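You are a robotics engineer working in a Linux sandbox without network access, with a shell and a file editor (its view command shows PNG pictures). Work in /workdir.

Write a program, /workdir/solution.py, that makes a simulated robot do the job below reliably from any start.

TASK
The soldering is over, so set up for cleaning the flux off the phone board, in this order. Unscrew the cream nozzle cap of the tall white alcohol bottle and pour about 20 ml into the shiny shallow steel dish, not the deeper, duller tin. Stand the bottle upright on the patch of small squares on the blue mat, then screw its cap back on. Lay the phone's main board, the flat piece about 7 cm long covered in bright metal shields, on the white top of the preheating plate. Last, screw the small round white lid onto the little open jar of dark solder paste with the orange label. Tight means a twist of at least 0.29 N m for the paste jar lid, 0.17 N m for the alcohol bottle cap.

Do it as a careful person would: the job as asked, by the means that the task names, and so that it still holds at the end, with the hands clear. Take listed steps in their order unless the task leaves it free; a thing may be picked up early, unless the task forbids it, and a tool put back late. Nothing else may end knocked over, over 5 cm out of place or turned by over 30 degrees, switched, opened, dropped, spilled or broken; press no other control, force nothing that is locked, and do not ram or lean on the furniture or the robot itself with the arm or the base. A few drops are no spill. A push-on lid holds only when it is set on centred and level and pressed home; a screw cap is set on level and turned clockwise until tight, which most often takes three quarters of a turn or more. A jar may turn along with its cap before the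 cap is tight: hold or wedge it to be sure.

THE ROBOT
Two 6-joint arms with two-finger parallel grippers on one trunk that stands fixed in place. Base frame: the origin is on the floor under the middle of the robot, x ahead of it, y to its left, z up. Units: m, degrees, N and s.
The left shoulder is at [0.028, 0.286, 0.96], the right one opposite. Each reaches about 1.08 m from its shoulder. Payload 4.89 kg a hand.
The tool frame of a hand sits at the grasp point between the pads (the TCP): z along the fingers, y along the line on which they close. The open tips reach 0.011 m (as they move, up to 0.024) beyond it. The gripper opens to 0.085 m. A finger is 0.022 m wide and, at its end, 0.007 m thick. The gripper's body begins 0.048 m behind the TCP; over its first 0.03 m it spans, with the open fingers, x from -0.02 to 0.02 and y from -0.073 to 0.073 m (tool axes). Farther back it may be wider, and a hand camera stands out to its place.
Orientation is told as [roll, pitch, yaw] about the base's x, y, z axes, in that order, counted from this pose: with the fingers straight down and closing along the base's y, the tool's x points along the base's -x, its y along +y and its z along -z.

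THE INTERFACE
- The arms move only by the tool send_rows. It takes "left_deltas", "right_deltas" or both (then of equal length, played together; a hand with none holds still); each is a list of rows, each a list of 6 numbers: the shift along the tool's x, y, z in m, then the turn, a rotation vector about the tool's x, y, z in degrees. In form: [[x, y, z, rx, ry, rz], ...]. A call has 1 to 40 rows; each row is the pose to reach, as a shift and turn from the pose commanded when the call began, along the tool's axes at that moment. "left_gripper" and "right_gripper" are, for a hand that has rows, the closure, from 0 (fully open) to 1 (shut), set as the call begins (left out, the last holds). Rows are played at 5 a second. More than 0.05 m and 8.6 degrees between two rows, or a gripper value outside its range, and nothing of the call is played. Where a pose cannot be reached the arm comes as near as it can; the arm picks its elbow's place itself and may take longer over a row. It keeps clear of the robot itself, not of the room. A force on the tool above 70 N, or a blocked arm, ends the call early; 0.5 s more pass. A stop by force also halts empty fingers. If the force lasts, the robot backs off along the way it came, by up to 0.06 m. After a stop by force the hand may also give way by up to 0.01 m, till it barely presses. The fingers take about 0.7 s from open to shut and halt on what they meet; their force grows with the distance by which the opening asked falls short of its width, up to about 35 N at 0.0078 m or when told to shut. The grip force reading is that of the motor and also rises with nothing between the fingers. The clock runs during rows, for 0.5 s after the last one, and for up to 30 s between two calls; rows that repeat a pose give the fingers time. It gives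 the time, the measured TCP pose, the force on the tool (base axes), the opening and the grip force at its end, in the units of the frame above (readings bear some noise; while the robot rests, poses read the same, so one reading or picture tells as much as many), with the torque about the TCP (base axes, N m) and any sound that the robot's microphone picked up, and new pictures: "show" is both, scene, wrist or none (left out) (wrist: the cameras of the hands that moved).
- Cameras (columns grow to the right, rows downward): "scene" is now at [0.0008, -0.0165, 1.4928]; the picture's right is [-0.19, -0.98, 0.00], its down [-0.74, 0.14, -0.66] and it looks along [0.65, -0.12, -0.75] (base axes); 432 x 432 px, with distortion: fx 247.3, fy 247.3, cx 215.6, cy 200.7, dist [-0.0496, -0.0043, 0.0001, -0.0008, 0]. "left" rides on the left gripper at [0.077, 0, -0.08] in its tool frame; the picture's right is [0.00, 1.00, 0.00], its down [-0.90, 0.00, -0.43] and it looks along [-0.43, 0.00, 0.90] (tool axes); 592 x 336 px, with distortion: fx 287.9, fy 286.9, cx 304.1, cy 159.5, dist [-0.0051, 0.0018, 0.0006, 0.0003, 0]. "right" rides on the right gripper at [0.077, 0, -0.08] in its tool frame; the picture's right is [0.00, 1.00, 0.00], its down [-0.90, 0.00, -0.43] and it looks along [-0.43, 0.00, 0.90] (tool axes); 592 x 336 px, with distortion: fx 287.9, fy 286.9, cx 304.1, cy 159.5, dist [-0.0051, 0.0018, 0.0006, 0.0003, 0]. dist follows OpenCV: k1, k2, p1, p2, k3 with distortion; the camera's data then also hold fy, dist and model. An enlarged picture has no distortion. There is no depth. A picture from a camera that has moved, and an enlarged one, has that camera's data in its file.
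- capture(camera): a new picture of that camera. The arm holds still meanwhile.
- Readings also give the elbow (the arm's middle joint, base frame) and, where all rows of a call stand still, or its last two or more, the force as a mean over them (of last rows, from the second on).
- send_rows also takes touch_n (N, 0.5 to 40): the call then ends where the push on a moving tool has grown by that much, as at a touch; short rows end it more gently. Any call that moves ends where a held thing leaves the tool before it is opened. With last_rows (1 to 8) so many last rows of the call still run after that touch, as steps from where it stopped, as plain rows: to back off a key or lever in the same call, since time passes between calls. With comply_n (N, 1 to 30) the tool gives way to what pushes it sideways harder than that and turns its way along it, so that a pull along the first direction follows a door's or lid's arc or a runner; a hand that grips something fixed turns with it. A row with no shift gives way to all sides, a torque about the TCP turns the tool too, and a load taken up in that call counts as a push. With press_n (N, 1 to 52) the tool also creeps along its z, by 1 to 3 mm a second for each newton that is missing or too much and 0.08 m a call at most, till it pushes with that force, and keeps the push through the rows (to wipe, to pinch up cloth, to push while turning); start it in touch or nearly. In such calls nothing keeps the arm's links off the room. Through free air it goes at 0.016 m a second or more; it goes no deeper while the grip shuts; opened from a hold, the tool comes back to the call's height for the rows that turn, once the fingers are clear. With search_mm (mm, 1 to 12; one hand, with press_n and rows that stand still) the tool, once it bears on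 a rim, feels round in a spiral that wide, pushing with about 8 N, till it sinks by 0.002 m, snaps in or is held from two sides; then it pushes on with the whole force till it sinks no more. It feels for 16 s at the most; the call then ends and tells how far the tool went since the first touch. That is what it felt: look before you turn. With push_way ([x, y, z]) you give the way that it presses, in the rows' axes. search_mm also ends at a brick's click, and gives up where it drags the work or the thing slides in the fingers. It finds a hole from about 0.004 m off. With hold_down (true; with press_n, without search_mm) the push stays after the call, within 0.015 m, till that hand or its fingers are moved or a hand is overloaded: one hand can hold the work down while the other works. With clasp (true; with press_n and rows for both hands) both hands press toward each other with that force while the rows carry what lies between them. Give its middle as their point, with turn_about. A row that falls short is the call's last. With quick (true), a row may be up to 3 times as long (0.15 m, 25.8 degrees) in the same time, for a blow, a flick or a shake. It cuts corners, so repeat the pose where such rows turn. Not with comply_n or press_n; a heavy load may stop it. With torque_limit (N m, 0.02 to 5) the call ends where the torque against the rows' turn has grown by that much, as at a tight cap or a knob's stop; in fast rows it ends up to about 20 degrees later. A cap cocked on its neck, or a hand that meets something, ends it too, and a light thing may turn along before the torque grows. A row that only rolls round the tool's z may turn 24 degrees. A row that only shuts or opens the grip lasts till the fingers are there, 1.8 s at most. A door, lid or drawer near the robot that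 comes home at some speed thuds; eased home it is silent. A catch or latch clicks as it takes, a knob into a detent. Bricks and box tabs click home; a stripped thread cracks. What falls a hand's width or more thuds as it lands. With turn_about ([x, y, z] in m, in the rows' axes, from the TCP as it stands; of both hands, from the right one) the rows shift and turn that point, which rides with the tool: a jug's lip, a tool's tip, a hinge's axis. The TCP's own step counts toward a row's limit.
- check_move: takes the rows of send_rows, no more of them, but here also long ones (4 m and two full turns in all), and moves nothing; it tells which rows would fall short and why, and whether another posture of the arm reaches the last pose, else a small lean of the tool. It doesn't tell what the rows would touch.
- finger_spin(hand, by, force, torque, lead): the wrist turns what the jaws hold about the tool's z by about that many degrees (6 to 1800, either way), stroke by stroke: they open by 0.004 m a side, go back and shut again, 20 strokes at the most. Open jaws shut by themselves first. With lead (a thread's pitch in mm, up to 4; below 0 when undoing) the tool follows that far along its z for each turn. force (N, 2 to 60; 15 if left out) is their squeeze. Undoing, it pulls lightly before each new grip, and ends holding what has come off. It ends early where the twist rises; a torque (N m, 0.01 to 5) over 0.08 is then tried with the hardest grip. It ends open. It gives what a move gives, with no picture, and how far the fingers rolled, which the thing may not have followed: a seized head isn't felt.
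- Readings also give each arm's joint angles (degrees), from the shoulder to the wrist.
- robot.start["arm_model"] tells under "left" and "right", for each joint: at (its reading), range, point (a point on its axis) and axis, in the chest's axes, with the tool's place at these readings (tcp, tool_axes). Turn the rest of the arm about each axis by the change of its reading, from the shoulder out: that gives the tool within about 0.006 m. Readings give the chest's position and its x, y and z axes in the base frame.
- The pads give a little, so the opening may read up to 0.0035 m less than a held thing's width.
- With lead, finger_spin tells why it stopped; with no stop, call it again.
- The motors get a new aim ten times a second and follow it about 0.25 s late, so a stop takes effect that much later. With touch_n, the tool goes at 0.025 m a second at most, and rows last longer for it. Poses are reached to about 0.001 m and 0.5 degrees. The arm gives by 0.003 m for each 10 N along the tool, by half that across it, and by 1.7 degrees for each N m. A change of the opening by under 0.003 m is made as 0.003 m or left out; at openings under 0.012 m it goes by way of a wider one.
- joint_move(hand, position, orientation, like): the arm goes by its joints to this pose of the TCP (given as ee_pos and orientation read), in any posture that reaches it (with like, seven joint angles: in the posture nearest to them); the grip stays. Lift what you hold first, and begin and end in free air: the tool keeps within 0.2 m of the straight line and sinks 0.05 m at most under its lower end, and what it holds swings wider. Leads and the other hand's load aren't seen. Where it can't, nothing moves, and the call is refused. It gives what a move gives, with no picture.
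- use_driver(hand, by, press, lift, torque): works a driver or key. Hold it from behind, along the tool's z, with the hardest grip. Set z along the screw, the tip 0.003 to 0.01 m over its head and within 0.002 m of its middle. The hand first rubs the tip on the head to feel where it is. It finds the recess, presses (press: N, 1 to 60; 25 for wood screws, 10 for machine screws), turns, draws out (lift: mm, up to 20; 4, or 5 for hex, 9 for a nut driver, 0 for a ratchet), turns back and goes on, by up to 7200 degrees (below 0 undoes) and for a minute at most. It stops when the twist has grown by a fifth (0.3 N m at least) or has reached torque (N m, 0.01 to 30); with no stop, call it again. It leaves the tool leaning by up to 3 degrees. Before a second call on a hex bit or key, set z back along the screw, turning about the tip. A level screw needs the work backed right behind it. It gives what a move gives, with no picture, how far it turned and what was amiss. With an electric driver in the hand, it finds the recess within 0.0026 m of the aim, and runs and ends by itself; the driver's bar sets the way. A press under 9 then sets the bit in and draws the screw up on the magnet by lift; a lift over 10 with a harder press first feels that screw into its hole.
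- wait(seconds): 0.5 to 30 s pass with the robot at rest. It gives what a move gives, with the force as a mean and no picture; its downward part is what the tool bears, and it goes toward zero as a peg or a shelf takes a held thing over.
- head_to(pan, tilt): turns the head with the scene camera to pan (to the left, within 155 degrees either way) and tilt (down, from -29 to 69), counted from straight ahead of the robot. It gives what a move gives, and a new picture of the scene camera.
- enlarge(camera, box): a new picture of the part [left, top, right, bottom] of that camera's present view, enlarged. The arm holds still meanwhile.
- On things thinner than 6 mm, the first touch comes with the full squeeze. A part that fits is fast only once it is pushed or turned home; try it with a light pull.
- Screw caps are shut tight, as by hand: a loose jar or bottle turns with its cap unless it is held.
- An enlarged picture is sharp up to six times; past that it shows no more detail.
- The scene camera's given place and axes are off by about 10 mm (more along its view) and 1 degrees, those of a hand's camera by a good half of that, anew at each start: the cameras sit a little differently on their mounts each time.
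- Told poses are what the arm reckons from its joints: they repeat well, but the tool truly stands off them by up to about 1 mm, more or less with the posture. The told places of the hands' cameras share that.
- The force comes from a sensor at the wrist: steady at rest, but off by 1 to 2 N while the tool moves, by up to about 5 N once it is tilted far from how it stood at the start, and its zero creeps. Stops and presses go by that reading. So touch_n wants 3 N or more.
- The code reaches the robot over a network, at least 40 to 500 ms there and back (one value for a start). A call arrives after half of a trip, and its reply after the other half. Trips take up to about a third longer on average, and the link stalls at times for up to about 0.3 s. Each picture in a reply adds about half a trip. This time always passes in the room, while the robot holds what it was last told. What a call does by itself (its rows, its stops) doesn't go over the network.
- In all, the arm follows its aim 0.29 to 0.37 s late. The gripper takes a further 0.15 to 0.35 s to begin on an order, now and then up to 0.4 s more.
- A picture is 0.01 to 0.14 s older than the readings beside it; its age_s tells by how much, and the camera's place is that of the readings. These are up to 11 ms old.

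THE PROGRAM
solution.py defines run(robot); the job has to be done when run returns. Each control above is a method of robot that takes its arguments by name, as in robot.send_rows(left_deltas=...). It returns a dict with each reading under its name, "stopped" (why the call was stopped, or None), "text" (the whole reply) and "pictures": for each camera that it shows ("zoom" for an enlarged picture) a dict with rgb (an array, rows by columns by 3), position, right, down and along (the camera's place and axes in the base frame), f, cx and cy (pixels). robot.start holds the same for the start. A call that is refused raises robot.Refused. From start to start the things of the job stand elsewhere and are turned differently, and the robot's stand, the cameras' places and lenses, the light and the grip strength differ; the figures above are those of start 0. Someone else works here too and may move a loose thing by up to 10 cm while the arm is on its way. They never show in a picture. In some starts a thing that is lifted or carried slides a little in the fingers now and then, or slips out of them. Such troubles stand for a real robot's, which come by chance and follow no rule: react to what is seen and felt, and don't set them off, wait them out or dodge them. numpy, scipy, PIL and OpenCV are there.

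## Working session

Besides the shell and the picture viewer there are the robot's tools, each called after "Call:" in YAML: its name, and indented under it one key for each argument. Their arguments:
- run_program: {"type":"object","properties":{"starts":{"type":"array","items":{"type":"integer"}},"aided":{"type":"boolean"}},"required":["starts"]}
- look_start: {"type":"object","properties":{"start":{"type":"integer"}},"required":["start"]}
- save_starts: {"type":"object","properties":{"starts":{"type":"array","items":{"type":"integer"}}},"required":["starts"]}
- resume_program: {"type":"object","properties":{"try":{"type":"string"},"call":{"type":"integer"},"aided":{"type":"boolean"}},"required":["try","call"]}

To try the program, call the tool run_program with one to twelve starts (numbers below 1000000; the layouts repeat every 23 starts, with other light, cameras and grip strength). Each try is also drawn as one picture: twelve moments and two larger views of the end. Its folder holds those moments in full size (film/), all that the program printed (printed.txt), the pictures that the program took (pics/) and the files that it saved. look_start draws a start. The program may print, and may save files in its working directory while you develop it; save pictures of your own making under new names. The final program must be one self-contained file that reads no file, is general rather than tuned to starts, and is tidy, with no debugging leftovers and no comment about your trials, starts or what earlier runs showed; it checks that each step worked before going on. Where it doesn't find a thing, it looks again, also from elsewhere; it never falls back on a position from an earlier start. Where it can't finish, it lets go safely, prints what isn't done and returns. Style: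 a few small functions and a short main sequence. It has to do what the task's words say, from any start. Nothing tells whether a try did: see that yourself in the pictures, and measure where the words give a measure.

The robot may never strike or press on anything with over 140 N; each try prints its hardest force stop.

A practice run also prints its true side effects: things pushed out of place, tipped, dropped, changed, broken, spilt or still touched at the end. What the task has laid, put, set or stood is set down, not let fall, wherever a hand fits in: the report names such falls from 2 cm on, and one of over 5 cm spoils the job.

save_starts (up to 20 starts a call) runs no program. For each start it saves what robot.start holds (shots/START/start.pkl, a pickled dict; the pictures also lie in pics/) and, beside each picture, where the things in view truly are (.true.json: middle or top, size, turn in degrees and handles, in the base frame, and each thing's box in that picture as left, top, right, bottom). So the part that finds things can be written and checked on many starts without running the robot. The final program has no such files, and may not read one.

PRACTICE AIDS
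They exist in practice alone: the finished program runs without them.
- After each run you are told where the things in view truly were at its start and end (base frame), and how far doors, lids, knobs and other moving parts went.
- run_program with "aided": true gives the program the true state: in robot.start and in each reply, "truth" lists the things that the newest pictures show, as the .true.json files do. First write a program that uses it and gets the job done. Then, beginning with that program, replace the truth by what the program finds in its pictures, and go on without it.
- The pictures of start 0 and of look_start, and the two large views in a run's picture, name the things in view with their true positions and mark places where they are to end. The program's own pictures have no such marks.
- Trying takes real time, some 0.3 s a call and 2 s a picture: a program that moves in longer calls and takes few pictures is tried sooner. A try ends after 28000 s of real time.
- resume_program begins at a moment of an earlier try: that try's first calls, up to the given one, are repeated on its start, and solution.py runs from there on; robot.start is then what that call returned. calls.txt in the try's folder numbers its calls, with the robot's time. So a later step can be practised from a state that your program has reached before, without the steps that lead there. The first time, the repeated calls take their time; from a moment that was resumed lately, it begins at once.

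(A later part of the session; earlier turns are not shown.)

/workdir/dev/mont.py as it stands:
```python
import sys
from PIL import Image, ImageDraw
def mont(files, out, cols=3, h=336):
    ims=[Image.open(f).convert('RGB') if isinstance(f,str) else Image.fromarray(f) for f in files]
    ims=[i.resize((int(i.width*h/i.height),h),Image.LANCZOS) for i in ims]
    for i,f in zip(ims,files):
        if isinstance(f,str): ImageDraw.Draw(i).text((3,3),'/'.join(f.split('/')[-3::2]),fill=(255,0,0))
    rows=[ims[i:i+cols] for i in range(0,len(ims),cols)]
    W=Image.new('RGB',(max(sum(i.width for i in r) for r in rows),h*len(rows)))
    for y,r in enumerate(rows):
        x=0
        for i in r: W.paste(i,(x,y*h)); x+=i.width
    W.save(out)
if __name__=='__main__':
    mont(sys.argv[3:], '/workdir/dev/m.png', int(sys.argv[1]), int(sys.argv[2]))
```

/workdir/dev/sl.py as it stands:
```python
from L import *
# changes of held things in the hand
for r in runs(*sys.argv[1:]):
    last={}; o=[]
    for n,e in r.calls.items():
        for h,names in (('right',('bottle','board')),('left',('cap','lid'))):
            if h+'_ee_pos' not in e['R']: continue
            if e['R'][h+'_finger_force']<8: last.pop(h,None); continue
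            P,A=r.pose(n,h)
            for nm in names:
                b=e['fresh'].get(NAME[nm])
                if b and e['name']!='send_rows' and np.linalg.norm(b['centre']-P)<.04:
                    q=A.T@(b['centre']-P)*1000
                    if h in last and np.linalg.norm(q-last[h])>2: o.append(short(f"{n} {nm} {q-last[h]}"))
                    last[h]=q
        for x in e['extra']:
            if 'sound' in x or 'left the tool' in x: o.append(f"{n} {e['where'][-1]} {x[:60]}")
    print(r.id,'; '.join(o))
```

Call:
run_program:
  starts: [69,70,73,81,86,88,89,91,72,75,83,85]
  aided: true

```text
start 69: the program ran to its end; ended at 588 s after 348 calls; force stops 0; side effects: none; picture: runs/028_start69/film.png
truly, at the start (base frame, m): alcohol bottle middle [0.468, -0.113, 0.803], turned 81.0 degrees; steel dipping dish middle [0.625, -0.109, 0.764], turned -157.0 degrees; mat screw grid top [0.549, 0.074, 0.753], turned -90.0 degrees; phone main board middle [0.57, -0.258, 0.751], turned -22.0 degrees; preheating plate top top [0.805, -0.16, 0.829], turned -90.0 degrees; solder paste jar middle [0.532, 0.082, 0.768], turned -82.0 degrees; preheating plate switch middle [0.717, -0.24, 0.775], turned to -0.0 degrees (shut 0.0, open 44.0); phone battery middle [0.567, 0.22, 0.76], turned -91.0 degrees; scrap tin middle [0.655, -0.26, 0.768], turned -90.0 degrees; opened phone middle [0.579, 0.218, 0.757], turned -91.0 degrees; scrap shield middle [0.655, -0.274, 0.755], turned 0.0 degrees; marker pen cap middle [0.653, 0.222, 0.757], turned -1.0 degrees; scrap shield middle [0.667, -0.253, 0.755], turned 120.0 degrees; marker pen middle [0.653, 0.172, 0.757], turned -1.0 degrees; scrap shield middle [0.643, -0.253, 0.755],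 turned -120.0 degrees; paste jar lid middle [0.52, 0.14, 0.757], turned -90.0 degrees
truly, at the end (base frame, m): alcohol bottle middle [0.603, 0.058, 0.806], turned 83.0 degrees; steel dipping dish middle [0.625, -0.109, 0.764], turned -157.0 degrees; mat screw grid top [0.549, 0.074, 0.753], turned -90.0 degrees; phone main board middle [0.8, -0.162, 0.83], turned 91.0 degrees; preheating plate top top [0.805, -0.16, 0.829], turned -90.0 degrees; solder paste jar middle [0.531, 0.082, 0.768], turned -128.0 degrees; focus knob middle [0.611, 0.624, 0.965], turned to -0.2 degrees (shut -300.0, open 300.0); crumpled tissue middle [0.55, 0.39, 0.76]; toothbrush middle [0.475, 0.367, 0.758], turned 129.0 degrees; flux syringe middle [0.512, 0.278, 0.762], turned 118.0 degrees; charging board middle [0.577, 0.314, 0.754], turned -90.0 degrees; grey screwdriver middle [0.479, 0.293, 0.761], turned 125.0 degrees; flex cable middle [0.583, 0.289, 0.755], turned -90.0 degrees; board holder middle [0.51, 0.523, 0.769], turned -64.0 degrees; black screwdriver middle [0.594, 0.534, 0.768], turned -174.0 degrees; loudspeaker module middle [0.646, 0.392, 0.754], turned -90.0 degrees
truly, parts that move: preheating plate switch turns from 0 (shut) to 44 (open) degrees: -0 at the start, -0 to -0 on the way, -0 at the end; focus knob turns from -300 (shut) to 300 (open) degrees: -0.2 at the start, -0.2 to -0.2 on the way, -0.2 at the end; tweezers arm turns from 0 (shut) to 3 (open) degrees: -0 at the start, -0 to -0 on the way, -0 at the end; plate temperature dial turns from 0 (shut) to 270 (open) degrees: 0 at the start, 0 to 0 on the way, 0 at the end
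The bench is set up.

start 70: the program ran to its end; ended at 563 s after 326 calls; force stops 0; side effects: none; picture: runs/028_start70/film.png
truly, at the start (base frame, m): alcohol bottle middle [0.499, -0.096, 0.803], turned 145.0 degrees; steel dipping dish middle [0.618, -0.066, 0.764], turned 57.0 degrees; mat screw grid top [0.549, 0.124, 0.753], turned -90.0 degrees; phone main board middle [0.548, -0.175, 0.751], turned -141.0 degrees; preheating plate top top [0.805, -0.11, 0.829], turned -90.0 degrees; solder paste jar middle [0.427, 0.158, 0.769], turned 32.0 degrees; alcohol bottle cap middle [0.499, -0.096, 0.865], turned 145.0 degrees; paste jar lid middle [0.52, 0.19, 0.757], turned -90.0 degrees; scrap tin middle [0.655, -0.21, 0.768], turned -90.0 degrees; phone battery middle [0.567, 0.27, 0.76], turned -91.0 degrees; plastic pry pick middle [0.495, 0.25, 0.753], turned -90.0 degrees; scrap shield middle [0.643, -0.203, 0.755], turned -120.0 degrees; opened phone middle [0.579, 0.268, 0.757], turned -91.0 degrees; scrap shield middle [0.655, -0.224, 0.755], turned 0.0 degrees; preheating plate switch middle [0.717, -0.19, 0.775], turned to -0.0 degrees (shut 0.0, open 44.0); stencil case middle [0.462, 0.25, 0.754], turned -90.0 degrees
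truly, at the end (base frame, m): alcohol bottle middle [0.6, 0.11, 0.806], turned 155.0 degrees; steel dipping dish middle [0.618, -0.066, 0.764], turned 57.0 degrees; mat screw grid top [0.549, 0.124, 0.753], turned -90.0 degrees; phone main board middle [0.795, -0.111, 0.83], turned 92.0 degrees; preheating plate top top [0.805, -0.11, 0.829], turned -90.0 degrees; solder paste jar middle [0.429, 0.158, 0.768], turned -21.0 degrees; flux syringe middle [0.512, 0.328, 0.762], turned 118.0 degrees; crumpled tissue middle [0.55, 0.44, 0.76]; toothbrush middle [0.475, 0.417, 0.758], turned 129.0 degrees; grey screwdriver middle [0.479, 0.343, 0.761], turned 125.0 degrees; flux syringe cap middle [0.479, 0.31, 0.762], turned 118.0 degrees; charging board middle [0.577, 0.364, 0.754], turned -90.0 degrees; flex cable middle [0.583, 0.339, 0.755], turned -90.0 degrees; earpiece speaker middle [0.504, 0.298, 0.754], turned -89.0 degrees; phone battery middle [0.567, 0.27, 0.76], turned -91.0 degrees; opened phone middle [0.579, 0.268, 0.757], turned -91.0 degrees
truly, parts that move: preheating plate switch turns from 0 (shut) to 44 (open) degrees: -0 at the start, -0 to -0 on the way, -0 at the end; plate temperature dial turns from 0 (shut) to 270 (open) degrees: 0 at the start, 0 to 0 on the way, 0 at the end; tweezers arm turns from 0 (shut) to 3 (open) degrees: -0 at the start, -0 to -0 on the way, -0 at the end
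The bench is set up.

start 73: the program ran to its end; ended at 631 s after 386 calls; force stops 0; side effects: none; picture: runs/028_start73/film.png
truly, at the start (base frame, m): alcohol bottle middle [0.618, -0.045, 0.803], turned -49.0 degrees; steel dipping dish middle [0.518, -0.038, 0.764], turned -166.0 degrees; mat screw grid top [0.599, 0.124, 0.753], turned -90.0 degrees; phone main board middle [0.607, -0.112, 0.751], turned -17.0 degrees; preheating plate top top [0.855, -0.11, 0.829], turned -90.0 degrees; solder paste jar middle [0.662, 0.127, 0.768], turned 52.0 degrees; scrap tin middle [0.705, -0.21, 0.768], turned -90.0 degrees; scrap shield middle [0.705, -0.224, 0.755], turned 0.0 degrees; scrap shield middle [0.693, -0.203, 0.755], turned -120.0 degrees; scrap shield middle [0.717, -0.203, 0.755], turned 120.0 degrees; preheating plate switch middle [0.767, -0.19, 0.775], turned to -0.0 degrees (shut 0.0, open 44.0); paste jar lid middle [0.57, 0.19, 0.757], turned -90.0 degrees; stencil case middle [0.512, 0.25, 0.754], turned -90.0 degrees; plastic pry pick middle [0.545, 0.25, 0.753], turned -90.0 degrees; flux syringe cap middle [0.529, 0.31, 0.762], turned 118.0 degrees; alcohol bottle cap middle [0.618, -0.045, 0.865], turned -49.0 degrees
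truly, at the end (base frame, m): alcohol bottle middle [0.538, 0.107, 0.806], turned -34.0 degrees; steel dipping dish middle [0.518, -0.038, 0.764], turned -166.0 degrees; mat screw grid top [0.599, 0.124, 0.753], turned -90.0 degrees; phone main board middle [0.845, -0.111, 0.83], turned 90.0 degrees; preheating plate top top [0.855, -0.11, 0.829], turned -90.0 degrees; solder paste jar middle [0.661, 0.128, 0.768], turned 11.0 degrees; grey screwdriver middle [0.529, 0.343, 0.761], turned 125.0 degrees; toothbrush middle [0.525, 0.417, 0.758], turned 129.0 degrees; flux syringe middle [0.562, 0.328, 0.762], turned 118.0 degrees; flux syringe cap middle [0.529, 0.31, 0.762], turned 118.0 degrees; crumpled tissue middle [0.6, 0.44, 0.76]; earpiece speaker middle [0.554, 0.298, 0.754], turned -89.0 degrees; flex cable middle [0.633, 0.339, 0.755], turned -90.0 degrees; stencil case middle [0.512, 0.25, 0.754], turned -90.0 degrees; plastic pry pick middle [0.545, 0.25, 0.753], turned -90.0 degrees; phone battery middle [0.617, 0.27, 0.76], turned -91.0 degrees
truly, parts that move: preheating plate switch turns from 0 (shut) to 44 (open) degrees: -0 at the start, -0 to -0 on the way, -0 at the end; plate temperature dial turns from 0 (shut) to 270 (open) degrees: 0 at the start, 0 to 0 on the way, 0 at the end; tweezers arm turns from 0 (shut) to 3 (open) degrees: -0 at the start, -0 to -0 on the way, -0 at the end
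The bench is set up.

start 81: the program ran to its end; ended at 294 s after 161 calls; force stops 0; side effects: alcohol bottle/cap is still touched; picture: runs/028_start81/film.png
truly, at the start (base frame, m): alcohol bottle middle [0.45, -0.066, 0.803], turned -95.0 degrees; steel dipping dish middle [0.624, -0.066, 0.764], turned -134.0 degrees; mat screw grid top [0.549, 0.074, 0.753], turned -90.0 degrees; phone main board middle [0.514, -0.24, 0.751], turned 38.0 degrees; preheating plate top top [0.805, -0.16, 0.829], turned -90.0 degrees; solder paste jar middle [0.583, 0.093, 0.768], turned 163.0 degrees; preheating plate switch middle [0.717, -0.24, 0.775], turned to -0.0 degrees (shut 0.0, open 44.0); scrap tin middle [0.655, -0.26, 0.768], turned -90.0 degrees; plate temperature dial middle [0.72, -0.184, 0.779], turned to 0.0 degrees (shut 0.0, open 270.0); scrap shield middle [0.655, -0.274, 0.755], turned 0.0 degrees; scrap shield middle [0.667, -0.253, 0.755], turned 120.0 degrees; scrap shield middle [0.643, -0.253, 0.755], turned -120.0 degrees; phone battery middle [0.567, 0.22, 0.76], turned -91.0 degrees; marker pen middle [0.653, 0.172, 0.757], turned -1.0 degrees; opened phone middle [0.579, 0.218, 0.757], turned -91.0 degrees; marker pen cap middle [0.653, 0.222, 0.757], turned -1.0 degrees
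truly, at the end (base frame, m): alcohol bottle middle [0.492, 0.056, 0.844], turned -94.0 degrees; steel dipping dish middle [0.624, -0.066, 0.764], turned -134.0 degrees; mat screw grid top [0.549, 0.074, 0.753], turned -90.0 degrees; phone main board middle [0.514, -0.24, 0.751], turned 38.0 degrees; preheating plate top top [0.805, -0.16, 0.829], turned -90.0 degrees; solder paste jar middle [0.583, 0.093, 0.768], turned 163.0 degrees; alcohol bottle cap middle [0.493, 0.056, 0.909], turned -95.0 degrees; paste jar lid middle [0.52, 0.14, 0.757], turned -90.0 degrees; plastic pry pick middle [0.495, 0.2, 0.753], turned -90.0 degrees; stencil case middle [0.462, 0.2, 0.754], turned -90.0 degrees; phone battery middle [0.567, 0.22, 0.76], turned -91.0 degrees; opened phone middle [0.579, 0.218, 0.757], turned -91.0 degrees; marker pen middle [0.653, 0.172, 0.757], turned -1.0 degrees; flux syringe middle [0.512, 0.278, 0.762], turned 118.0 degrees; grey screwdriver middle [0.479, 0.293, 0.761], turned 125.0 degrees; marker pen cap middle [0.653, 0.222, 0.757], turned -1.0 degrees
truly, parts that move: preheating plate switch turns from 0 (shut) to 44 (open) degrees: -0 at the start, -0 to -0 on the way, -0 at the end; plate temperature dial turns from 0 (shut) to 270 (open) degrees: 0 at the start, 0 to 0 on the way, 0 at the end; focus knob turns from -300 (shut) to 300 (open) degrees: -0.2 at the start, -0.2 to -0.2 on the way, -0.2 at the end; tweezers arm turns from 0 (shut) to 3 (open) degrees: -0 at the start, -0 to -0 on the way, -0 at the end
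Stopped: the left arm fell short. Not done: cap bottle, lay board, close jar
AT 155 ['cap_bottle:661', 'feel_in:390', 'follow:360', 'play:313', 'check:35']

start 86: the program ran to its end; ended at 598 s after 357 calls; force stops 0; side effects: none; picture: runs/028_start86/film.png
truly, at the start (base frame, m): alcohol bottle middle [0.42, -0.054, 0.803], turned -41.0 degrees; steel dipping dish middle [0.614, -0.037, 0.764], turned 88.0 degrees; mat screw grid top [0.499, 0.124, 0.753], turned -90.0 degrees; phone main board middle [0.45, -0.13, 0.751], turned 49.0 degrees; preheating plate top top [0.755, -0.11, 0.829], turned -90.0 degrees; solder paste jar middle [0.576, 0.109, 0.768], turned 141.0 degrees; paste jar lid middle [0.47, 0.19, 0.757], turned -90.0 degrees; phone battery middle [0.517, 0.27, 0.76], turned -91.0 degrees; opened phone middle [0.529, 0.268, 0.757], turned -91.0 degrees; marker pen middle [0.603, 0.222, 0.757], turned -1.0 degrees; plastic pry pick middle [0.445, 0.25, 0.753], turned -90.0 degrees; marker pen cap middle [0.603, 0.272, 0.757], turned -1.0 degrees; purple screwdriver middle [0.621, 0.253, 0.757], turned 2.0 degrees; tweezers arm middle [0.627, 0.261, 0.757], turned to -0.0 degrees (shut 0.0, open 3.0); earpiece speaker middle [0.454, 0.298, 0.754], turned -89.0 degrees; flux syringe middle [0.462, 0.328, 0.762], turned 118.0 degrees
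truly, at the end (base frame, m): alcohol bottle middle [0.491, 0.104, 0.806], turned -41.0 degrees; steel dipping dish middle [0.614, -0.037, 0.764], turned 88.0 degrees; mat screw grid top [0.499, 0.124, 0.753], turned -90.0 degrees; phone main board middle [0.753, -0.113, 0.83], turned 90.0 degrees; preheating plate top top [0.755, -0.11, 0.829], turned -90.0 degrees; solder paste jar middle [0.577, 0.109, 0.768], turned 88.0 degrees; crumpled tissue middle [0.5, 0.44, 0.76]; charging board middle [0.527, 0.364, 0.754], turned -90.0 degrees; flux syringe middle [0.462, 0.328, 0.762], turned 118.0 degrees; flex cable middle [0.533, 0.339, 0.755], turned -90.0 degrees; toothbrush middle [0.425, 0.417, 0.758], turned 129.0 degrees; shield plate middle [0.607, 0.403, 0.754], turned -90.0 degrees; flux syringe cap middle [0.429, 0.31, 0.762], turned 118.0 degrees; vibration motor middle [0.581, 0.307, 0.754], turned -90.0 degrees; loudspeaker module middle [0.596, 0.442, 0.754], turned -90.0 degrees; grey screwdriver middle [0.429, 0.343, 0.761], turned 125.0 degrees
truly, parts that move: tweezers arm turns from 0 (shut) to 3 (open) degrees: -0 at the start, -0 to -0 on the way, -0 at the end; plate temperature dial turns from 0 (shut) to 270 (open) degrees: 0 at the start, 0 to 0 on the way, 0 at the end; preheating plate switch turns from 0 (shut) to 44 (open) degrees: -0 at the start, -0 to -0 on the way, -0 at the end
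The bench is set up.

start 88: the program ran to its end; ended at 598 s after 349 calls; force stops 0; side effects: none; picture: runs/028_start88/film.png
truly, at the start (base frame, m): alcohol bottle middle [0.406, 0.025, 0.803], turned 50.0 degrees; steel dipping dish middle [0.613, 0.021, 0.764], turned 136.0 degrees; mat screw grid top [0.499, 0.124, 0.753], turned -90.0 degrees; phone main board middle [0.485, -0.114, 0.751], turned 39.0 degrees; preheating plate top top [0.755, -0.11, 0.829], turned -90.0 degrees; solder paste jar middle [0.502, 0.135, 0.768], turned 137.0 degrees; solder mask vial middle [0.622, 0.358, 0.759], turned 1.0 degrees; solder mask vial cap middle [0.622, 0.368, 0.759], turned 1.0 degrees; boot lead middle [0.619, 0.358, 0.759], turned -91.0 degrees; proximity sensor middle [0.584, 0.337, 0.754], turned -90.0 degrees; preheating plate switch middle [0.667, -0.19, 0.775], turned to -0.0 degrees (shut 0.0, open 44.0); coin motor middle [0.566, 0.355, 0.754], turned -90.0 degrees; vibration motor middle [0.581, 0.307, 0.754], turned -90.0 degrees; rear camera middle [0.565, 0.375, 0.755], turned -90.0 degrees; small shield can middle [0.582, 0.389, 0.754], turned -90.0 degrees; marker pen cap middle [0.603, 0.272, 0.757], turned -1.0 degrees
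truly, at the end (base frame, m): alcohol bottle middle [0.441, 0.105, 0.806], turned 46.0 degrees; steel dipping dish middle [0.613, 0.021, 0.764], turned 136.0 degrees; mat screw grid top [0.499, 0.124, 0.753], turned -90.0 degrees; phone main board middle [0.746, -0.113, 0.83], turned 91.0 degrees; preheating plate top top [0.755, -0.11, 0.829], turned -90.0 degrees; solder paste jar middle [0.503, 0.135, 0.768], turned 88.0 degrees; charging board middle [0.527, 0.364, 0.754], turned -90.0 degrees; crumpled tissue middle [0.5, 0.44, 0.76]; flux syringe middle [0.462, 0.328, 0.762], turned 118.0 degrees; flex cable middle [0.533, 0.339, 0.755], turned -90.0 degrees; shield plate middle [0.607, 0.403, 0.754], turned -90.0 degrees; toothbrush middle [0.425, 0.417, 0.758], turned 129.0 degrees; vibration motor middle [0.581, 0.307, 0.754], turned -90.0 degrees; flux syringe cap middle [0.429, 0.31, 0.762], turned 118.0 degrees; loudspeaker module middle [0.596, 0.442, 0.754], turned -90.0 degrees; phone battery middle [0.517, 0.27, 0.76], turned -91.0 degrees
truly, parts that move: preheating plate switch turns from 0 (shut) to 44 (open) degrees: -0 at the start, -0 to -0 on the way, -0 at the end; plate temperature dial turns from 0 (shut) to 270 (open) degrees: 0 at the start, 0 to 0 on the way, 0 at the end; tweezers arm turns from 0 (shut) to 3 (open) degrees: -0 at the start, -0 to -0 on the way, -0 at the end
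The bench is set up.

start 89: the program ran to its end; ended at 321 s after 171 calls; force stops 0; side effects: none; picture: runs/028_start89/film.png
truly, at the start (base frame, m): alcohol bottle middle [0.495, 0.069, 0.803], turned -172.0 degrees; steel dipping dish middle [0.617, 0.03, 0.764], turned -141.0 degrees; mat screw grid top [0.549, 0.174, 0.753], turned -90.0 degrees; phone main board middle [0.5, -0.143, 0.751], turned -58.0 degrees; preheating plate top top [0.805, -0.06, 0.829], turned -90.0 degrees; solder paste jar middle [0.436, 0.146, 0.768], turned -5.0 degrees; scrap tin middle [0.655, -0.16, 0.768], turned -90.0 degrees; preheating plate switch middle [0.717, -0.14, 0.775], turned to -0.0 degrees (shut 0.0, open 44.0); scrap shield middle [0.643, -0.153, 0.755], turned -120.0 degrees; scrap shield middle [0.655, -0.174, 0.755], turned 0.0 degrees; alcohol bottle cap middle [0.495, 0.069, 0.865], turned -172.0 degrees; scrap shield middle [0.667, -0.153, 0.755], turned 120.0 degrees; plate temperature dial middle [0.72, -0.084, 0.779], turned to 0.0 degrees (shut 0.0, open 270.0); phone battery middle [0.567, 0.32, 0.76], turned -91.0 degrees; paste jar lid middle [0.52, 0.24, 0.757], turned -90.0 degrees; plastic pry pick middle [0.495, 0.3, 0.753], turned -90.0 degrees
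truly, at the end (base frame, m): alcohol bottle middle [0.59, 0.157, 0.806], turned -167.0 degrees; steel dipping dish middle [0.617, 0.03, 0.764], turned -141.0 degrees; mat screw grid top [0.549, 0.174, 0.753], turned -90.0 degrees; phone main board middle [0.5, -0.143, 0.751], turned -58.0 degrees; preheating plate top top [0.805, -0.06, 0.829], turned -90.0 degrees; solder paste jar middle [0.436, 0.146, 0.768], turned -5.0 degrees; flux syringe middle [0.512, 0.378, 0.762], turned 118.0 degrees; grey screwdriver middle [0.479, 0.393, 0.761], turned 125.0 degrees; phone battery middle [0.567, 0.32, 0.76], turned -91.0 degrees; flex cable middle [0.583, 0.389, 0.755], turned -90.0 degrees; charging board middle [0.577, 0.414, 0.754], turned -90.0 degrees; opened phone middle [0.579, 0.318, 0.757], turned -91.0 degrees; plastic pry pick middle [0.495, 0.3, 0.753], turned -90.0 degrees; toothbrush middle [0.475, 0.467, 0.758], turned 129.0 degrees; crumpled tissue middle [0.55, 0.49, 0.76]; stencil case middle [0.462, 0.3, 0.754], turned -90.0 degrees
truly, parts that move: preheating plate switch turns from 0 (shut) to 44 (open) degrees: -0 at the start, -0 to -0 on the way, -0 at the end; plate temperature dial turns from 0 (shut) to 270 (open) degrees: 0 at the start, 0 to 0 on the way, 0 at the end; tweezers arm turns from 0 (shut) to 3 (open) degrees: -0 at the start, -0 to -0 on the way, -0 at the end
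Stopped: the cap does not go over the neck. Not done: cap bottle, lay board, close jar
AT 157 ['cap_bottle:662', 'check:35']

start 91: the program ran to its end; ended at 644 s after 380 calls; force stops 0; side effects: none; picture: runs/028_start91/film.png
truly, at the start (base frame, m): alcohol bottle middle [0.461, -0.159, 0.803], turned 68.0 degrees; steel dipping dish middle [0.641, 0.016, 0.764], turned -156.0 degrees; mat screw grid top [0.549, 0.124, 0.753], turned -90.0 degrees; phone main board middle [0.452, -0.003, 0.751], turned -152.0 degrees; preheating plate top top [0.805, -0.11, 0.829], turned -90.0 degrees; solder paste jar middle [0.617, 0.123, 0.768], turned -82.0 degrees; phone battery middle [0.567, 0.27, 0.76], turned -91.0 degrees; opened phone middle [0.579, 0.268, 0.757], turned -91.0 degrees; marker pen middle [0.653, 0.222, 0.757], turned -1.0 degrees; paste jar lid middle [0.52, 0.19, 0.757], turned -90.0 degrees; marker pen cap middle [0.653, 0.272, 0.757], turned -1.0 degrees; scrap tin middle [0.655, -0.21, 0.768], turned -90.0 degrees; purple screwdriver middle [0.671, 0.253, 0.757], turned 2.0 degrees; tweezers arm middle [0.677, 0.261, 0.757], turned to -0.0 degrees (shut 0.0, open 3.0); scrap shield middle [0.655, -0.224, 0.755], turned 0.0 degrees; vibration motor middle [0.631, 0.307, 0.754], turned -90.0 degrees
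truly, at the end (base frame, m): alcohol bottle middle [0.493, 0.107, 0.806], turned 73.0 degrees; steel dipping dish middle [0.641, 0.016, 0.764], turned -156.0 degrees; mat screw grid top [0.549, 0.124, 0.753], turned -90.0 degrees; phone main board middle [0.798, -0.111, 0.83], turned 92.0 degrees; preheating plate top top [0.805, -0.11, 0.829], turned -90.0 degrees; solder paste jar middle [0.619, 0.125, 0.768], turned -138.0 degrees; flux syringe middle [0.512, 0.328, 0.762], turned 118.0 degrees; grey screwdriver middle [0.479, 0.343, 0.761], turned 125.0 degrees; toothbrush middle [0.475, 0.417, 0.758], turned 129.0 degrees; crumpled tissue middle [0.55, 0.44, 0.76]; flux syringe cap middle [0.479, 0.31, 0.762], turned 118.0 degrees; flex cable middle [0.583, 0.339, 0.755], turned -90.0 degrees; earpiece speaker middle [0.504, 0.298, 0.754], turned -89.0 degrees; phone battery middle [0.567, 0.27, 0.76], turned -91.0 degrees; opened phone middle [0.579, 0.268, 0.757], turned -91.0 degrees; vibration motor middle [0.631, 0.307, 0.754], turned -90.0 degrees
truly, parts that move: tweezers arm turns from 0 (shut) to 3 (open) degrees: -0 at the start, -0 to -0 on the way, -0 at the end; preheating plate switch turns from 0 (shut) to 44 (open) degrees: -0 at the start, -0 to -0 on the way, -0 at the end; plate temperature dial turns from 0 (shut) to 270 (open) degrees: 0 at the start, 0 to 0 on the way, 0 at the end; focus knob turns from -300 (shut) to 300 (open) degrees: -0.2 at the start, -0.2 to -0.2 on the way, -0.2 at the end
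The bench is set up.

start 72: the program ran to its end; ended at 551 s after 326 calls; force stops 0; side effects: none; picture: runs/028_start72/film.png
truly, at the start (base frame, m): alcohol bottle middle [0.635, -0.011, 0.803], turned 0.0 degrees; steel dipping dish middle [0.629, 0.08, 0.764], turned -127.0 degrees; mat screw grid top [0.549, 0.174, 0.753], turned -90.0 degrees; phone main board middle [0.475, -0.062, 0.751], turned 124.0 degrees; preheating plate top top [0.805, -0.06, 0.829], turned -90.0 degrees; solder paste jar middle [0.425, 0.165, 0.769], turned 52.0 degrees; alcohol bottle cap middle [0.635, -0.011, 0.865], turned 0.0 degrees; scrap tin middle [0.655, -0.16, 0.768], turned -90.0 degrees; scrap shield middle [0.643, -0.153, 0.755], turned -120.0 degrees; scrap shield middle [0.655, -0.174, 0.755], turned 0.0 degrees; scrap shield middle [0.667, -0.153, 0.755], turned 120.0 degrees; preheating plate switch middle [0.717, -0.14, 0.775], turned to -0.0 degrees (shut 0.0, open 44.0); plate temperature dial middle [0.72, -0.084, 0.779], turned to 0.0 degrees (shut 0.0, open 270.0); paste jar lid middle [0.52, 0.24, 0.757], turned -90.0 degrees; plastic pry pick middle [0.495, 0.3, 0.753], turned -90.0 degrees; stencil case middle [0.462, 0.3, 0.754], turned -90.0 degrees
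truly, at the end (base frame, m): alcohol bottle middle [0.582, 0.161, 0.806], turned 18.0 degrees; steel dipping dish middle [0.629, 0.08, 0.764], turned -127.0 degrees; mat screw grid top [0.549, 0.174, 0.753], turned -90.0 degrees; phone main board middle [0.801, -0.058, 0.83], turned 92.0 degrees; preheating plate top top [0.805, -0.06, 0.829], turned -90.0 degrees; solder paste jar middle [0.426, 0.165, 0.769], turned -12.0 degrees; flux syringe middle [0.512, 0.378, 0.762], turned 118.0 degrees; flux syringe cap middle [0.479, 0.36, 0.762], turned 118.0 degrees; grey screwdriver middle [0.479, 0.393, 0.761], turned 125.0 degrees; alcohol bottle cap middle [0.582, 0.161, 0.868], turned 27.0 degrees; earpiece speaker middle [0.504, 0.348, 0.754], turned -89.0 degrees; phone battery middle [0.567, 0.32, 0.76], turned -91.0 degrees; flex cable middle [0.583, 0.389, 0.755], turned -90.0 degrees; opened phone middle [0.579, 0.318, 0.757], turned -91.0 degrees; plastic pry pick middle [0.495, 0.3, 0.753], turned -90.0 degrees; toothbrush middle [0.475, 0.467, 0.758], turned 129.0 degrees
truly, parts that move: preheating plate switch turns from 0 (shut) to 44 (open) degrees: -0 at the start, -0 to -0 on the way, -0 at the end; plate temperature dial turns from 0 (shut) to 270 (open) degrees: 0 at the start, 0 to 0 on the way, 0 at the end; tweezers arm turns from 0 (shut) to 3 (open) degrees: -0 at the start, -0 to -0 on the way, -0 at the end
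The bench is set up.

start 75: the program ran to its end; ended at 608 s after 332 calls; force stops 0; side effects: none; picture: runs/028_start75/film.png
truly, at the start (base frame, m): alcohol bottle middle [0.53, 0.085, 0.803], turned 5.0 degrees; steel dipping dish middle [0.639, 0.078, 0.764], turned -107.0 degrees; mat screw grid top [0.549, 0.174, 0.753], turned -90.0 degrees; phone main board middle [0.589, -0.022, 0.751], turned 110.0 degrees; preheating plate top top [0.805, -0.06, 0.829], turned -90.0 degrees; solder paste jar middle [0.537, 0.187, 0.768], turned -155.0 degrees; alcohol bottle cap middle [0.53, 0.085, 0.865], turned 5.0 degrees; phone battery middle [0.567, 0.32, 0.76], turned -91.0 degrees; opened phone middle [0.579, 0.318, 0.757], turned -91.0 degrees; marker pen cap middle [0.653, 0.322, 0.757], turned -1.0 degrees; marker pen middle [0.653, 0.272, 0.757], turned -1.0 degrees; paste jar lid middle [0.52, 0.24, 0.757], turned -90.0 degrees; vibration motor middle [0.631, 0.357, 0.754], turned -90.0 degrees; scrap tin middle [0.655, -0.16, 0.768], turned -90.0 degrees; purple screwdriver middle [0.671, 0.303, 0.757], turned 2.0 degrees; scrap shield middle [0.643, -0.153, 0.755], turned -120.0 degrees
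truly, at the end (base frame, m): alcohol bottle middle [0.606, 0.161, 0.806], turned 13.0 degrees; steel dipping dish middle [0.639, 0.078, 0.764], turned -107.0 degrees; mat screw grid top [0.549, 0.174, 0.753], turned -90.0 degrees; phone main board middle [0.784, -0.062, 0.83], turned 90.0 degrees; preheating plate top top [0.805, -0.06, 0.829], turned -90.0 degrees; solder paste jar middle [0.535, 0.188, 0.768], turned 149.0 degrees; flux syringe middle [0.512, 0.378, 0.762], turned 118.0 degrees; grey screwdriver middle [0.479, 0.393, 0.761], turned 125.0 degrees; phone battery middle [0.567, 0.32, 0.76], turned -91.0 degrees; alcohol bottle cap middle [0.606, 0.161, 0.868], turned 107.0 degrees; opened phone middle [0.579, 0.318, 0.757], turned -91.0 degrees; plastic pry pick middle [0.495, 0.3, 0.753], turned -90.0 degrees; toothbrush middle [0.475, 0.467, 0.758], turned 129.0 degrees; crumpled tissue middle [0.55, 0.49, 0.76]; stencil case middle [0.462, 0.3, 0.754], turned -90.0 degrees; vibration motor middle [0.631, 0.357, 0.754], turned -90.0 degrees
truly, parts that move: plate temperature dial turns from 0 (shut) to 270 (open) degrees: 0 at the start, 0 to 0 on the way, 0 at the end; preheating plate switch turns from 0 (shut) to 44 (open) degrees: -0 at the start, -0 to -0 on the way, -0 at the end; tweezers arm turns from 0 (shut) to 3 (open) degrees: -0 at the start, -0 to -0 on the way, -0 at the end
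The bench is set up.

start 83: the program ran to its end; ended at 636 s after 349 calls; force stops 0; side effects: none; picture: runs/028_start83/film.png
truly, at the start (base frame, m): alcohol bottle middle [0.382, -0.08, 0.803], turned 175.0 degrees; steel dipping dish middle [0.499, -0.215, 0.764], turned 19.0 degrees; mat screw grid top [0.499, 0.124, 0.753], turned -90.0 degrees; phone main board middle [0.491, -0.118, 0.751], turned -42.0 degrees; preheating plate top top [0.755, -0.11, 0.829], turned -90.0 degrees; solder paste jar middle [0.555, 0.186, 0.768], turned 95.0 degrees; marker pen middle [0.603, 0.222, 0.757], turned -1.0 degrees; tweezers arm middle [0.627, 0.261, 0.757], turned to -0.0 degrees (shut 0.0, open 3.0); marker pen cap middle [0.603, 0.272, 0.757], turned -1.0 degrees; purple screwdriver middle [0.621, 0.253, 0.757], turned 2.0 degrees; tweezers middle [0.627, 0.268, 0.754], turned -177.0 degrees; iron stand middle [0.685, 0.215, 0.772], turned -90.0 degrees; opened phone middle [0.529, 0.268, 0.757], turned -91.0 degrees; vibration motor middle [0.581, 0.307, 0.754], turned -90.0 degrees; phone battery middle [0.517, 0.27, 0.76], turned -91.0 degrees; proximity sensor middle [0.584, 0.337, 0.754], turned -90.0 degrees
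truly, at the end (base frame, m): alcohol bottle middle [0.505, 0.105, 0.806], turned 167.0 degrees; steel dipping dish middle [0.499, -0.215, 0.764], turned 19.0 degrees; mat screw grid top [0.499, 0.124, 0.753], turned -90.0 degrees; phone main board middle [0.746, -0.11, 0.83], turned 91.0 degrees; preheating plate top top [0.755, -0.11, 0.829], turned -90.0 degrees; solder paste jar middle [0.555, 0.186, 0.768], turned 47.0 degrees; charging board middle [0.527, 0.364, 0.754], turned -90.0 degrees; steel spatula middle [0.508, 0.407, 0.755], turned 128.0 degrees; crumpled tissue middle [0.5, 0.44, 0.76]; flux syringe middle [0.462, 0.328, 0.762], turned 118.0 degrees; flex cable middle [0.533, 0.339, 0.755], turned -90.0 degrees; used wick piece middle [0.451, 0.386, 0.753], turned -90.0 degrees; toothbrush middle [0.425, 0.417, 0.758], turned 129.0 degrees; flux syringe cap middle [0.429, 0.31, 0.762], turned 118.0 degrees; vibration motor middle [0.581, 0.307, 0.754], turned -90.0 degrees; phone battery middle [0.517, 0.27, 0.76], turned -91.0 degrees
truly, parts that move: tweezers arm turns from 0 (shut) to 3 (open) degrees: -0 at the start, -0 to -0 on the way, -0 at the end; plate temperature dial turns from 0 (shut) to 270 (open) degrees: 0 at the start, 0 to 0 on the way, 0 at the end; preheating plate switch turns from 0 (shut) to 44 (open) degrees: -0 at the start, -0 to -0 on the way, -0 at the end; focus knob turns from -300 (shut) to 300 (open) degrees: -0.2 at the start, -0.2 to -0.2 on the way, -0.2 at the end
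The bench is set up.

start 85: the program ran to its end; ended at 346 s after 177 calls; force stops 0; side effects: none; picture: runs/028_start85/film.png
truly, at the start (base frame, m): alcohol bottle middle [0.54, 0.014, 0.803], turned -165.0 degrees; steel dipping dish middle [0.62, 0.029, 0.764], turned 76.0 degrees; mat screw grid top [0.549, 0.174, 0.753], turned -90.0 degrees; phone main board middle [0.45, 0.062, 0.751], turned 61.0 degrees; preheating plate top top [0.805, -0.06, 0.829], turned -90.0 degrees; solder paste jar middle [0.593, 0.179, 0.768], turned -56.0 degrees; phone battery middle [0.567, 0.32, 0.76], turned -91.0 degrees; vibration motor middle [0.631, 0.357, 0.754], turned -90.0 degrees; marker pen cap middle [0.653, 0.322, 0.757], turned -1.0 degrees; opened phone middle [0.579, 0.318, 0.757], turned -91.0 degrees; flex cable middle [0.583, 0.389, 0.755], turned -90.0 degrees; proximity sensor middle [0.634, 0.387, 0.754], turned -90.0 degrees; coin motor middle [0.616, 0.405, 0.754], turned -90.0 degrees; purple screwdriver middle [0.671, 0.303, 0.757], turned 2.0 degrees; tweezers arm middle [0.677, 0.311, 0.757], turned to -0.0 degrees (shut 0.0, open 3.0); solder mask vial middle [0.672, 0.408, 0.759], turned 1.0 degrees
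truly, at the end (base frame, m): alcohol bottle middle [0.495, 0.158, 0.806], turned -152.0 degrees; steel dipping dish middle [0.62, 0.029, 0.764], turned 76.0 degrees; mat screw grid top [0.549, 0.174, 0.753], turned -90.0 degrees; phone main board middle [0.45, 0.062, 0.751], turned 61.0 degrees; preheating plate top top [0.805, -0.06, 0.829], turned -90.0 degrees; solder paste jar middle [0.593, 0.179, 0.768], turned -56.0 degrees; flux syringe middle [0.512, 0.378, 0.762], turned 118.0 degrees; grey screwdriver middle [0.479, 0.393, 0.761], turned 125.0 degrees; alcohol bottle cap middle [0.495, 0.158, 0.87], turned 123.0 degrees; phone battery middle [0.567, 0.32, 0.76], turned -91.0 degrees; flex cable middle [0.583, 0.389, 0.755], turned -90.0 degrees; opened phone middle [0.579, 0.318, 0.757], turned -91.0 degrees; toothbrush middle [0.475, 0.467, 0.758], turned 129.0 degrees; plastic pry pick middle [0.495, 0.3, 0.753], turned -90.0 degrees; crumpled tissue middle [0.55, 0.49, 0.76]; stencil case middle [0.462, 0.3, 0.754], turned -90.0 degrees
truly, parts that move: tweezers arm turns from 0 (shut) to 3 (open) degrees: -0 at the start, -0 to -0 on the way, -0 at the end; plate temperature dial turns from 0 (shut) to 270 (open) degrees: 0 at the start, 0 to 0 on the way, 0 at the end; preheating plate switch turns from 0 (shut) to 44 (open) degrees: -0 at the start, -0 to -0 on the way, -0 at the end
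Stopped: the left arm fell short. Not done: cap bottle, lay board, close jar
AT 167 ['cap_bottle:663', 'screw:529', 'regrip:520', 'move:369', '<genexpr>:369', 'follow:360', 'play:313', 'check:35']
```

```bash
cd /workdir/dev; python L.py 028_start81 147 161 | cut -c1-150; python L.py 028_start89 150 158 | cut -c1-150;  python L.py 028_start85 149 168 | cut -c1-150; python sl.py 028 | cut -c1-250
```

```text
028_start81
147 t252 stand_bottle:649 r [492.1 52.2 809.] [-0.6 65.9 -90.9] F[2.5 1.5 1.2] Tz 0.38 w38.4/35.1 {right: 0.69} 
148 t252 stand_bottle:650 look r [492.1 52.2 809.] [-0.6 65.9 -90.9] F[2.5 1.5 1.2] Tz 0.38 w38.4/35.1 
148 ? mouth span 0.01 err [0.7 -0.3] turn 0 score 0.84 cpu 0.0
149 t255 cap_bottle:658 l [491.6 58.7 1039.7] [ 0. -0.2 -45.4] F[-1.4 0.9 0.1] Tz 0.0 w23.9/34.6 
150 t257 cap_bottle:658 l [491.5 58.6 902.8] [ 0. -0.2 -45.3] F[-0.7 -0.4 0.] Tz 0.03 w23.9/35.1 
151 t259 cap_bottle:660 l [491.5 58.5 886.6] [ 0. -0.2 -45.3] F[-2.2 0. -0.2] Tz 0.02 w23.9/34.9 {tn: 5} 
152 t261 cap_bottle:660 l [491.4 58.9 882.] [ 0. -0.2 -45.3] F[-0.5 0.3 -0.4] Tz 0.03 w23.9/34.5 {tn: 4} STOP 9 (left
153 t262 cap_bottle:660 r [492. 52.2 809.] [-0.5 65.9 -90.7] F[2.3 1.6 1.3] Tz 0.41 w38.4/34.6 
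154 t280 cap_bottle:661 l [493.9 56.8 875.] [ 0.1 0.7 -44.9] F[-1.3 5.1 5.2] Tz 0.04 w23.9/35.3 {press_n: 6, search_mm: 5} 
155 t282 cap_bottle:661 l [493.9 56.7 875.] [ 0.1 0.6 -44.9] F[-1.6 5.1 5.1] Tz 0.03 w23.9/35.4 {seconds: 1} 
156 t284 let_go:884 r [492.7 50.3 809.] [-0.6 66.2 -90.9] F[3.2 2.1 1.1] Tz 0.47 w58.0/0.0 {right: np.float64(0.32)} 
157 t285 let_go:884 r [491.3 -12.6 837.6] [-0.5 66.3 -90.9] F[3.8 2.6 1.1] Tz 0.54 w58.0/0.0 
158 t287 let_go:884 r [490. -14.6 946.1] [ 0.7 65.6 -89.3] F[-4.3 -5.8 -12.2] Tz 0.78 w58.8/3.3 
159 t291 let_go:884 r [519.9 -380.6 1040.3] [-0.2 0. 0.1] F[0.4 0.2 -0.7] Tz 0.03 w58.0/0.0 
160 t292 let_go:884 l [493.7 55.5 912.7] [-0.2 0.4 -45.] F[-1.5 -0.4 -1.5] Tz -0.01 w23.9/34.8 
161 t294 let_go:884 l [493.7 55.4 912.7] [-0.2 0.4 -45.] F[-1. -0.1 -1.3] Tz 0.0 w23.9/35.2 {seconds: 1} 
028_start89
150 t270 cap_bottle:658 l [589.1 156.5 1039.7] [-0.1 0. -39.7] F[0.2 -0.3 0.2] Tz 0.0 w24.4/38.9 
151 t272 cap_bottle:658 l [589.1 157.2 903.1] [-0.1 0. -39.6] F[-0.2 -0.1 0.5] Tz 0.01 w24.4/38.6 
152 t274 cap_bottle:660 l [589.1 156.9 887.1] [-0.1 0. -39.6] F[0.1 -0.3 0.7] Tz 0.01 w24.4/38.8 {tn: 5} 
153 t276 cap_bottle:660 l [588.6 157. 884.2] [-0.2 0.1 -39.6] F[-0.2 0.2 0.8] Tz 0.0 w24.4/38.8 {tn: 4} STOP 5 (left
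154 t277 cap_bottle:660 r [590.4 147.5 809.3] [-0.2 65.9 -84.8] F[0.1 -1.4 0.5] Tz -0.08 w38.3/38.6 
155 t283 cap_bottle:661 l [586.2 156.4 884.5] [ 0.3 -0.3 -39.5] F[0.1 0.2 0.7] Tz -0.01 w24.4/38.4 {press_n: 6, search_mm: 5} STOP 3 (left
156 t284 cap_bottle:661 r [589.9 146.9 809.2] [ 0.9 65.8 -83.6] F[-3.9 -1.5 0.3] Tz -0.16 w38.3/39.0 
157 t285 cap_bottle:661 l [588.1 156.5 884.1] [ 0.3 -0.2 -39.5] F[-1.1 0.2 1.3] Tz 0.0 w24.4/38.5 
158 t287 let_go:884 r [589.9 147.8 809.1] [ 0.2 65.7 -84.3] F[-1.1 -0.8 1.2] Tz -0.14 w58.9/0.0 {right: np.float64(0.31)} 
028_start85
149 t278 stand_bottle:649 r [496.2 148.5 809.2] [ 0.1 65.9 -81.4] F[-4.5 -4.9 2.9] Tz -0.68 w38.5/43.6 {right: 0.69} 
150 t278 stand_bottle:650 look r [496.2 148.5 809.2] [ 0.1 65.9 -81.4] F[-4.5 -4.9 2.9] Tz -0.68 w38.5/43.6 
150 ? mouth span 0.01 err [0.6 0.2] turn 0 score 0.97 cpu 0.0
151 t281 cap_bottle:658 l [494.8 155.8 1039.4] [-0.2 0. -36.6] F[0.3 0.1 -0.3] Tz 0.0 w24.7/43.9 
152 t283 cap_bottle:658 l [494.2 155.9 903.3] [-0.2 -0.1 -36.6] F[0.6 -0.6 -0.4] Tz 0.01 w24.7/43.2 
153 t284 cap_bottle:660 l [495.1 156. 887.2] [-0.2 -0.1 -36.6] F[0.4 -0.5 0.7] Tz 0.02 w24.7/43.4 {tn: 5} 
154 t288 cap_bottle:660 l [495.3 156. 875.4] [-0.1 -0.2 -36.6] F[1.1 -0.1 0.6] Tz 0.01 w24.7/43.6 {tn: 4} STOP 14 (lef
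155 t289 cap_bottle:660 r [495.9 148.3 809.2] [-0.3 65.9 -81.7] F[-3.8 -4.6 1.5] Tz -0.64 w38.5/44.0 
156 t306 cap_bottle:661 l [496.7 152.8 875.5] [ 0.5 1. -35.8] F[0.4 10.1 8.6] Tz -0.05 w24.7/43.9 {press_n: 6, search_mm: 5} 
157 t308 cap_bottle:661 l [496.8 152.5 875.5] [ 0.4 0.9 -35.8] F[0.7 9.3 8.4] Tz -0.04 w24.7/43.8 
158 t309 cap_bottle:663 l [496.9 151.9 875.4] [ 0.2 1.1 -50.7] F[-0.5 9.4 10.5] Tz 0.02 w24.7/43.8 
159 t311 cap_bottle:663 l [496.8 151.9 875.2] [ 0. 1.1 -65.6] F[-0.1 9. 10.5] Tz 0.03 w24.7/43.4 
160 t313 cap_bottle:663 l [496.9 152.1 875.] [-0.4 1. -80.5] F[0.1 7.7 10.5] Tz 0.03 w24.7/43.7 
161 t314 cap_bottle:663 l [497.1 152. 874.8] [-0.8 0.8 -95.6] F[-0.6 7.9 10.7] Tz 0.02 w24.7/43.7 
162 t316 cap_bottle:663 l [496.9 151.7 874.7] [ -1. 0.8 -110.6] F[-0.9 8.7 11.8] Tz 0.03 w24.7/44.4 
163 t318 cap_bottle:663 l [496.9 152. 874.5] [ -1.1 0.3 -125.7] F[0. 8.1 10.] Tz 0.03 w24.7/44.1 
164 t319 cap_bottle:663 l [496.9 152.1 874.5] [ -1.1 0.2 -125.8] F[0.1 7.1 8.4] Tz 0.03 w24.7/43.8 
165 t322 cap_bottle:663 l [495.9 154.1 874.8] [ -1.1 0.6 -125.7] F[0.3 -0.7 -0.3] Tz 0.0 w33.5/0.0 {left: 0.61} 
166 t325 cap_bottle:663 l [496.7 149.5 872.3] [-0.2 0.5 -35.6] F[0.8 0.2 0.] Tz 0.0 w33.5/0.1 
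167 t327 cap_bottle:663 l [496.7 149.5 872.3] [-0.2 0.5 -35.7] F[0.6 0. 0.1] Tz 0.01 w33.5/0.0 {seconds: 1} 
168 t328 let_go:884 r [496.8 148.6 809.4] [ 0.1 65.9 -81.3] F[-3.4 -5.4 3.] Tz -0.61 w38.5/43.9 {tn: 5} STOP 2 (righ
028_start69 
028_start70 
028_start72 
028_start73 216 play:308 stopped in row 1 (right hand): the held thing left the tool;
028_start75 
028_start81 
028_start83 90 cap [-0.6 1.2 -2.7]
028_start85 
028_start86 
028_start88 
028_start89 
028_start91 213 play:308 stopped in row 1 (right hand): the held thing left the tool;; 228 play:308 stopped in row 1 (right hand): the held thing left the tool;; 243 play:308 stopped in row 1 (right hand): the held thing left the tool;
```

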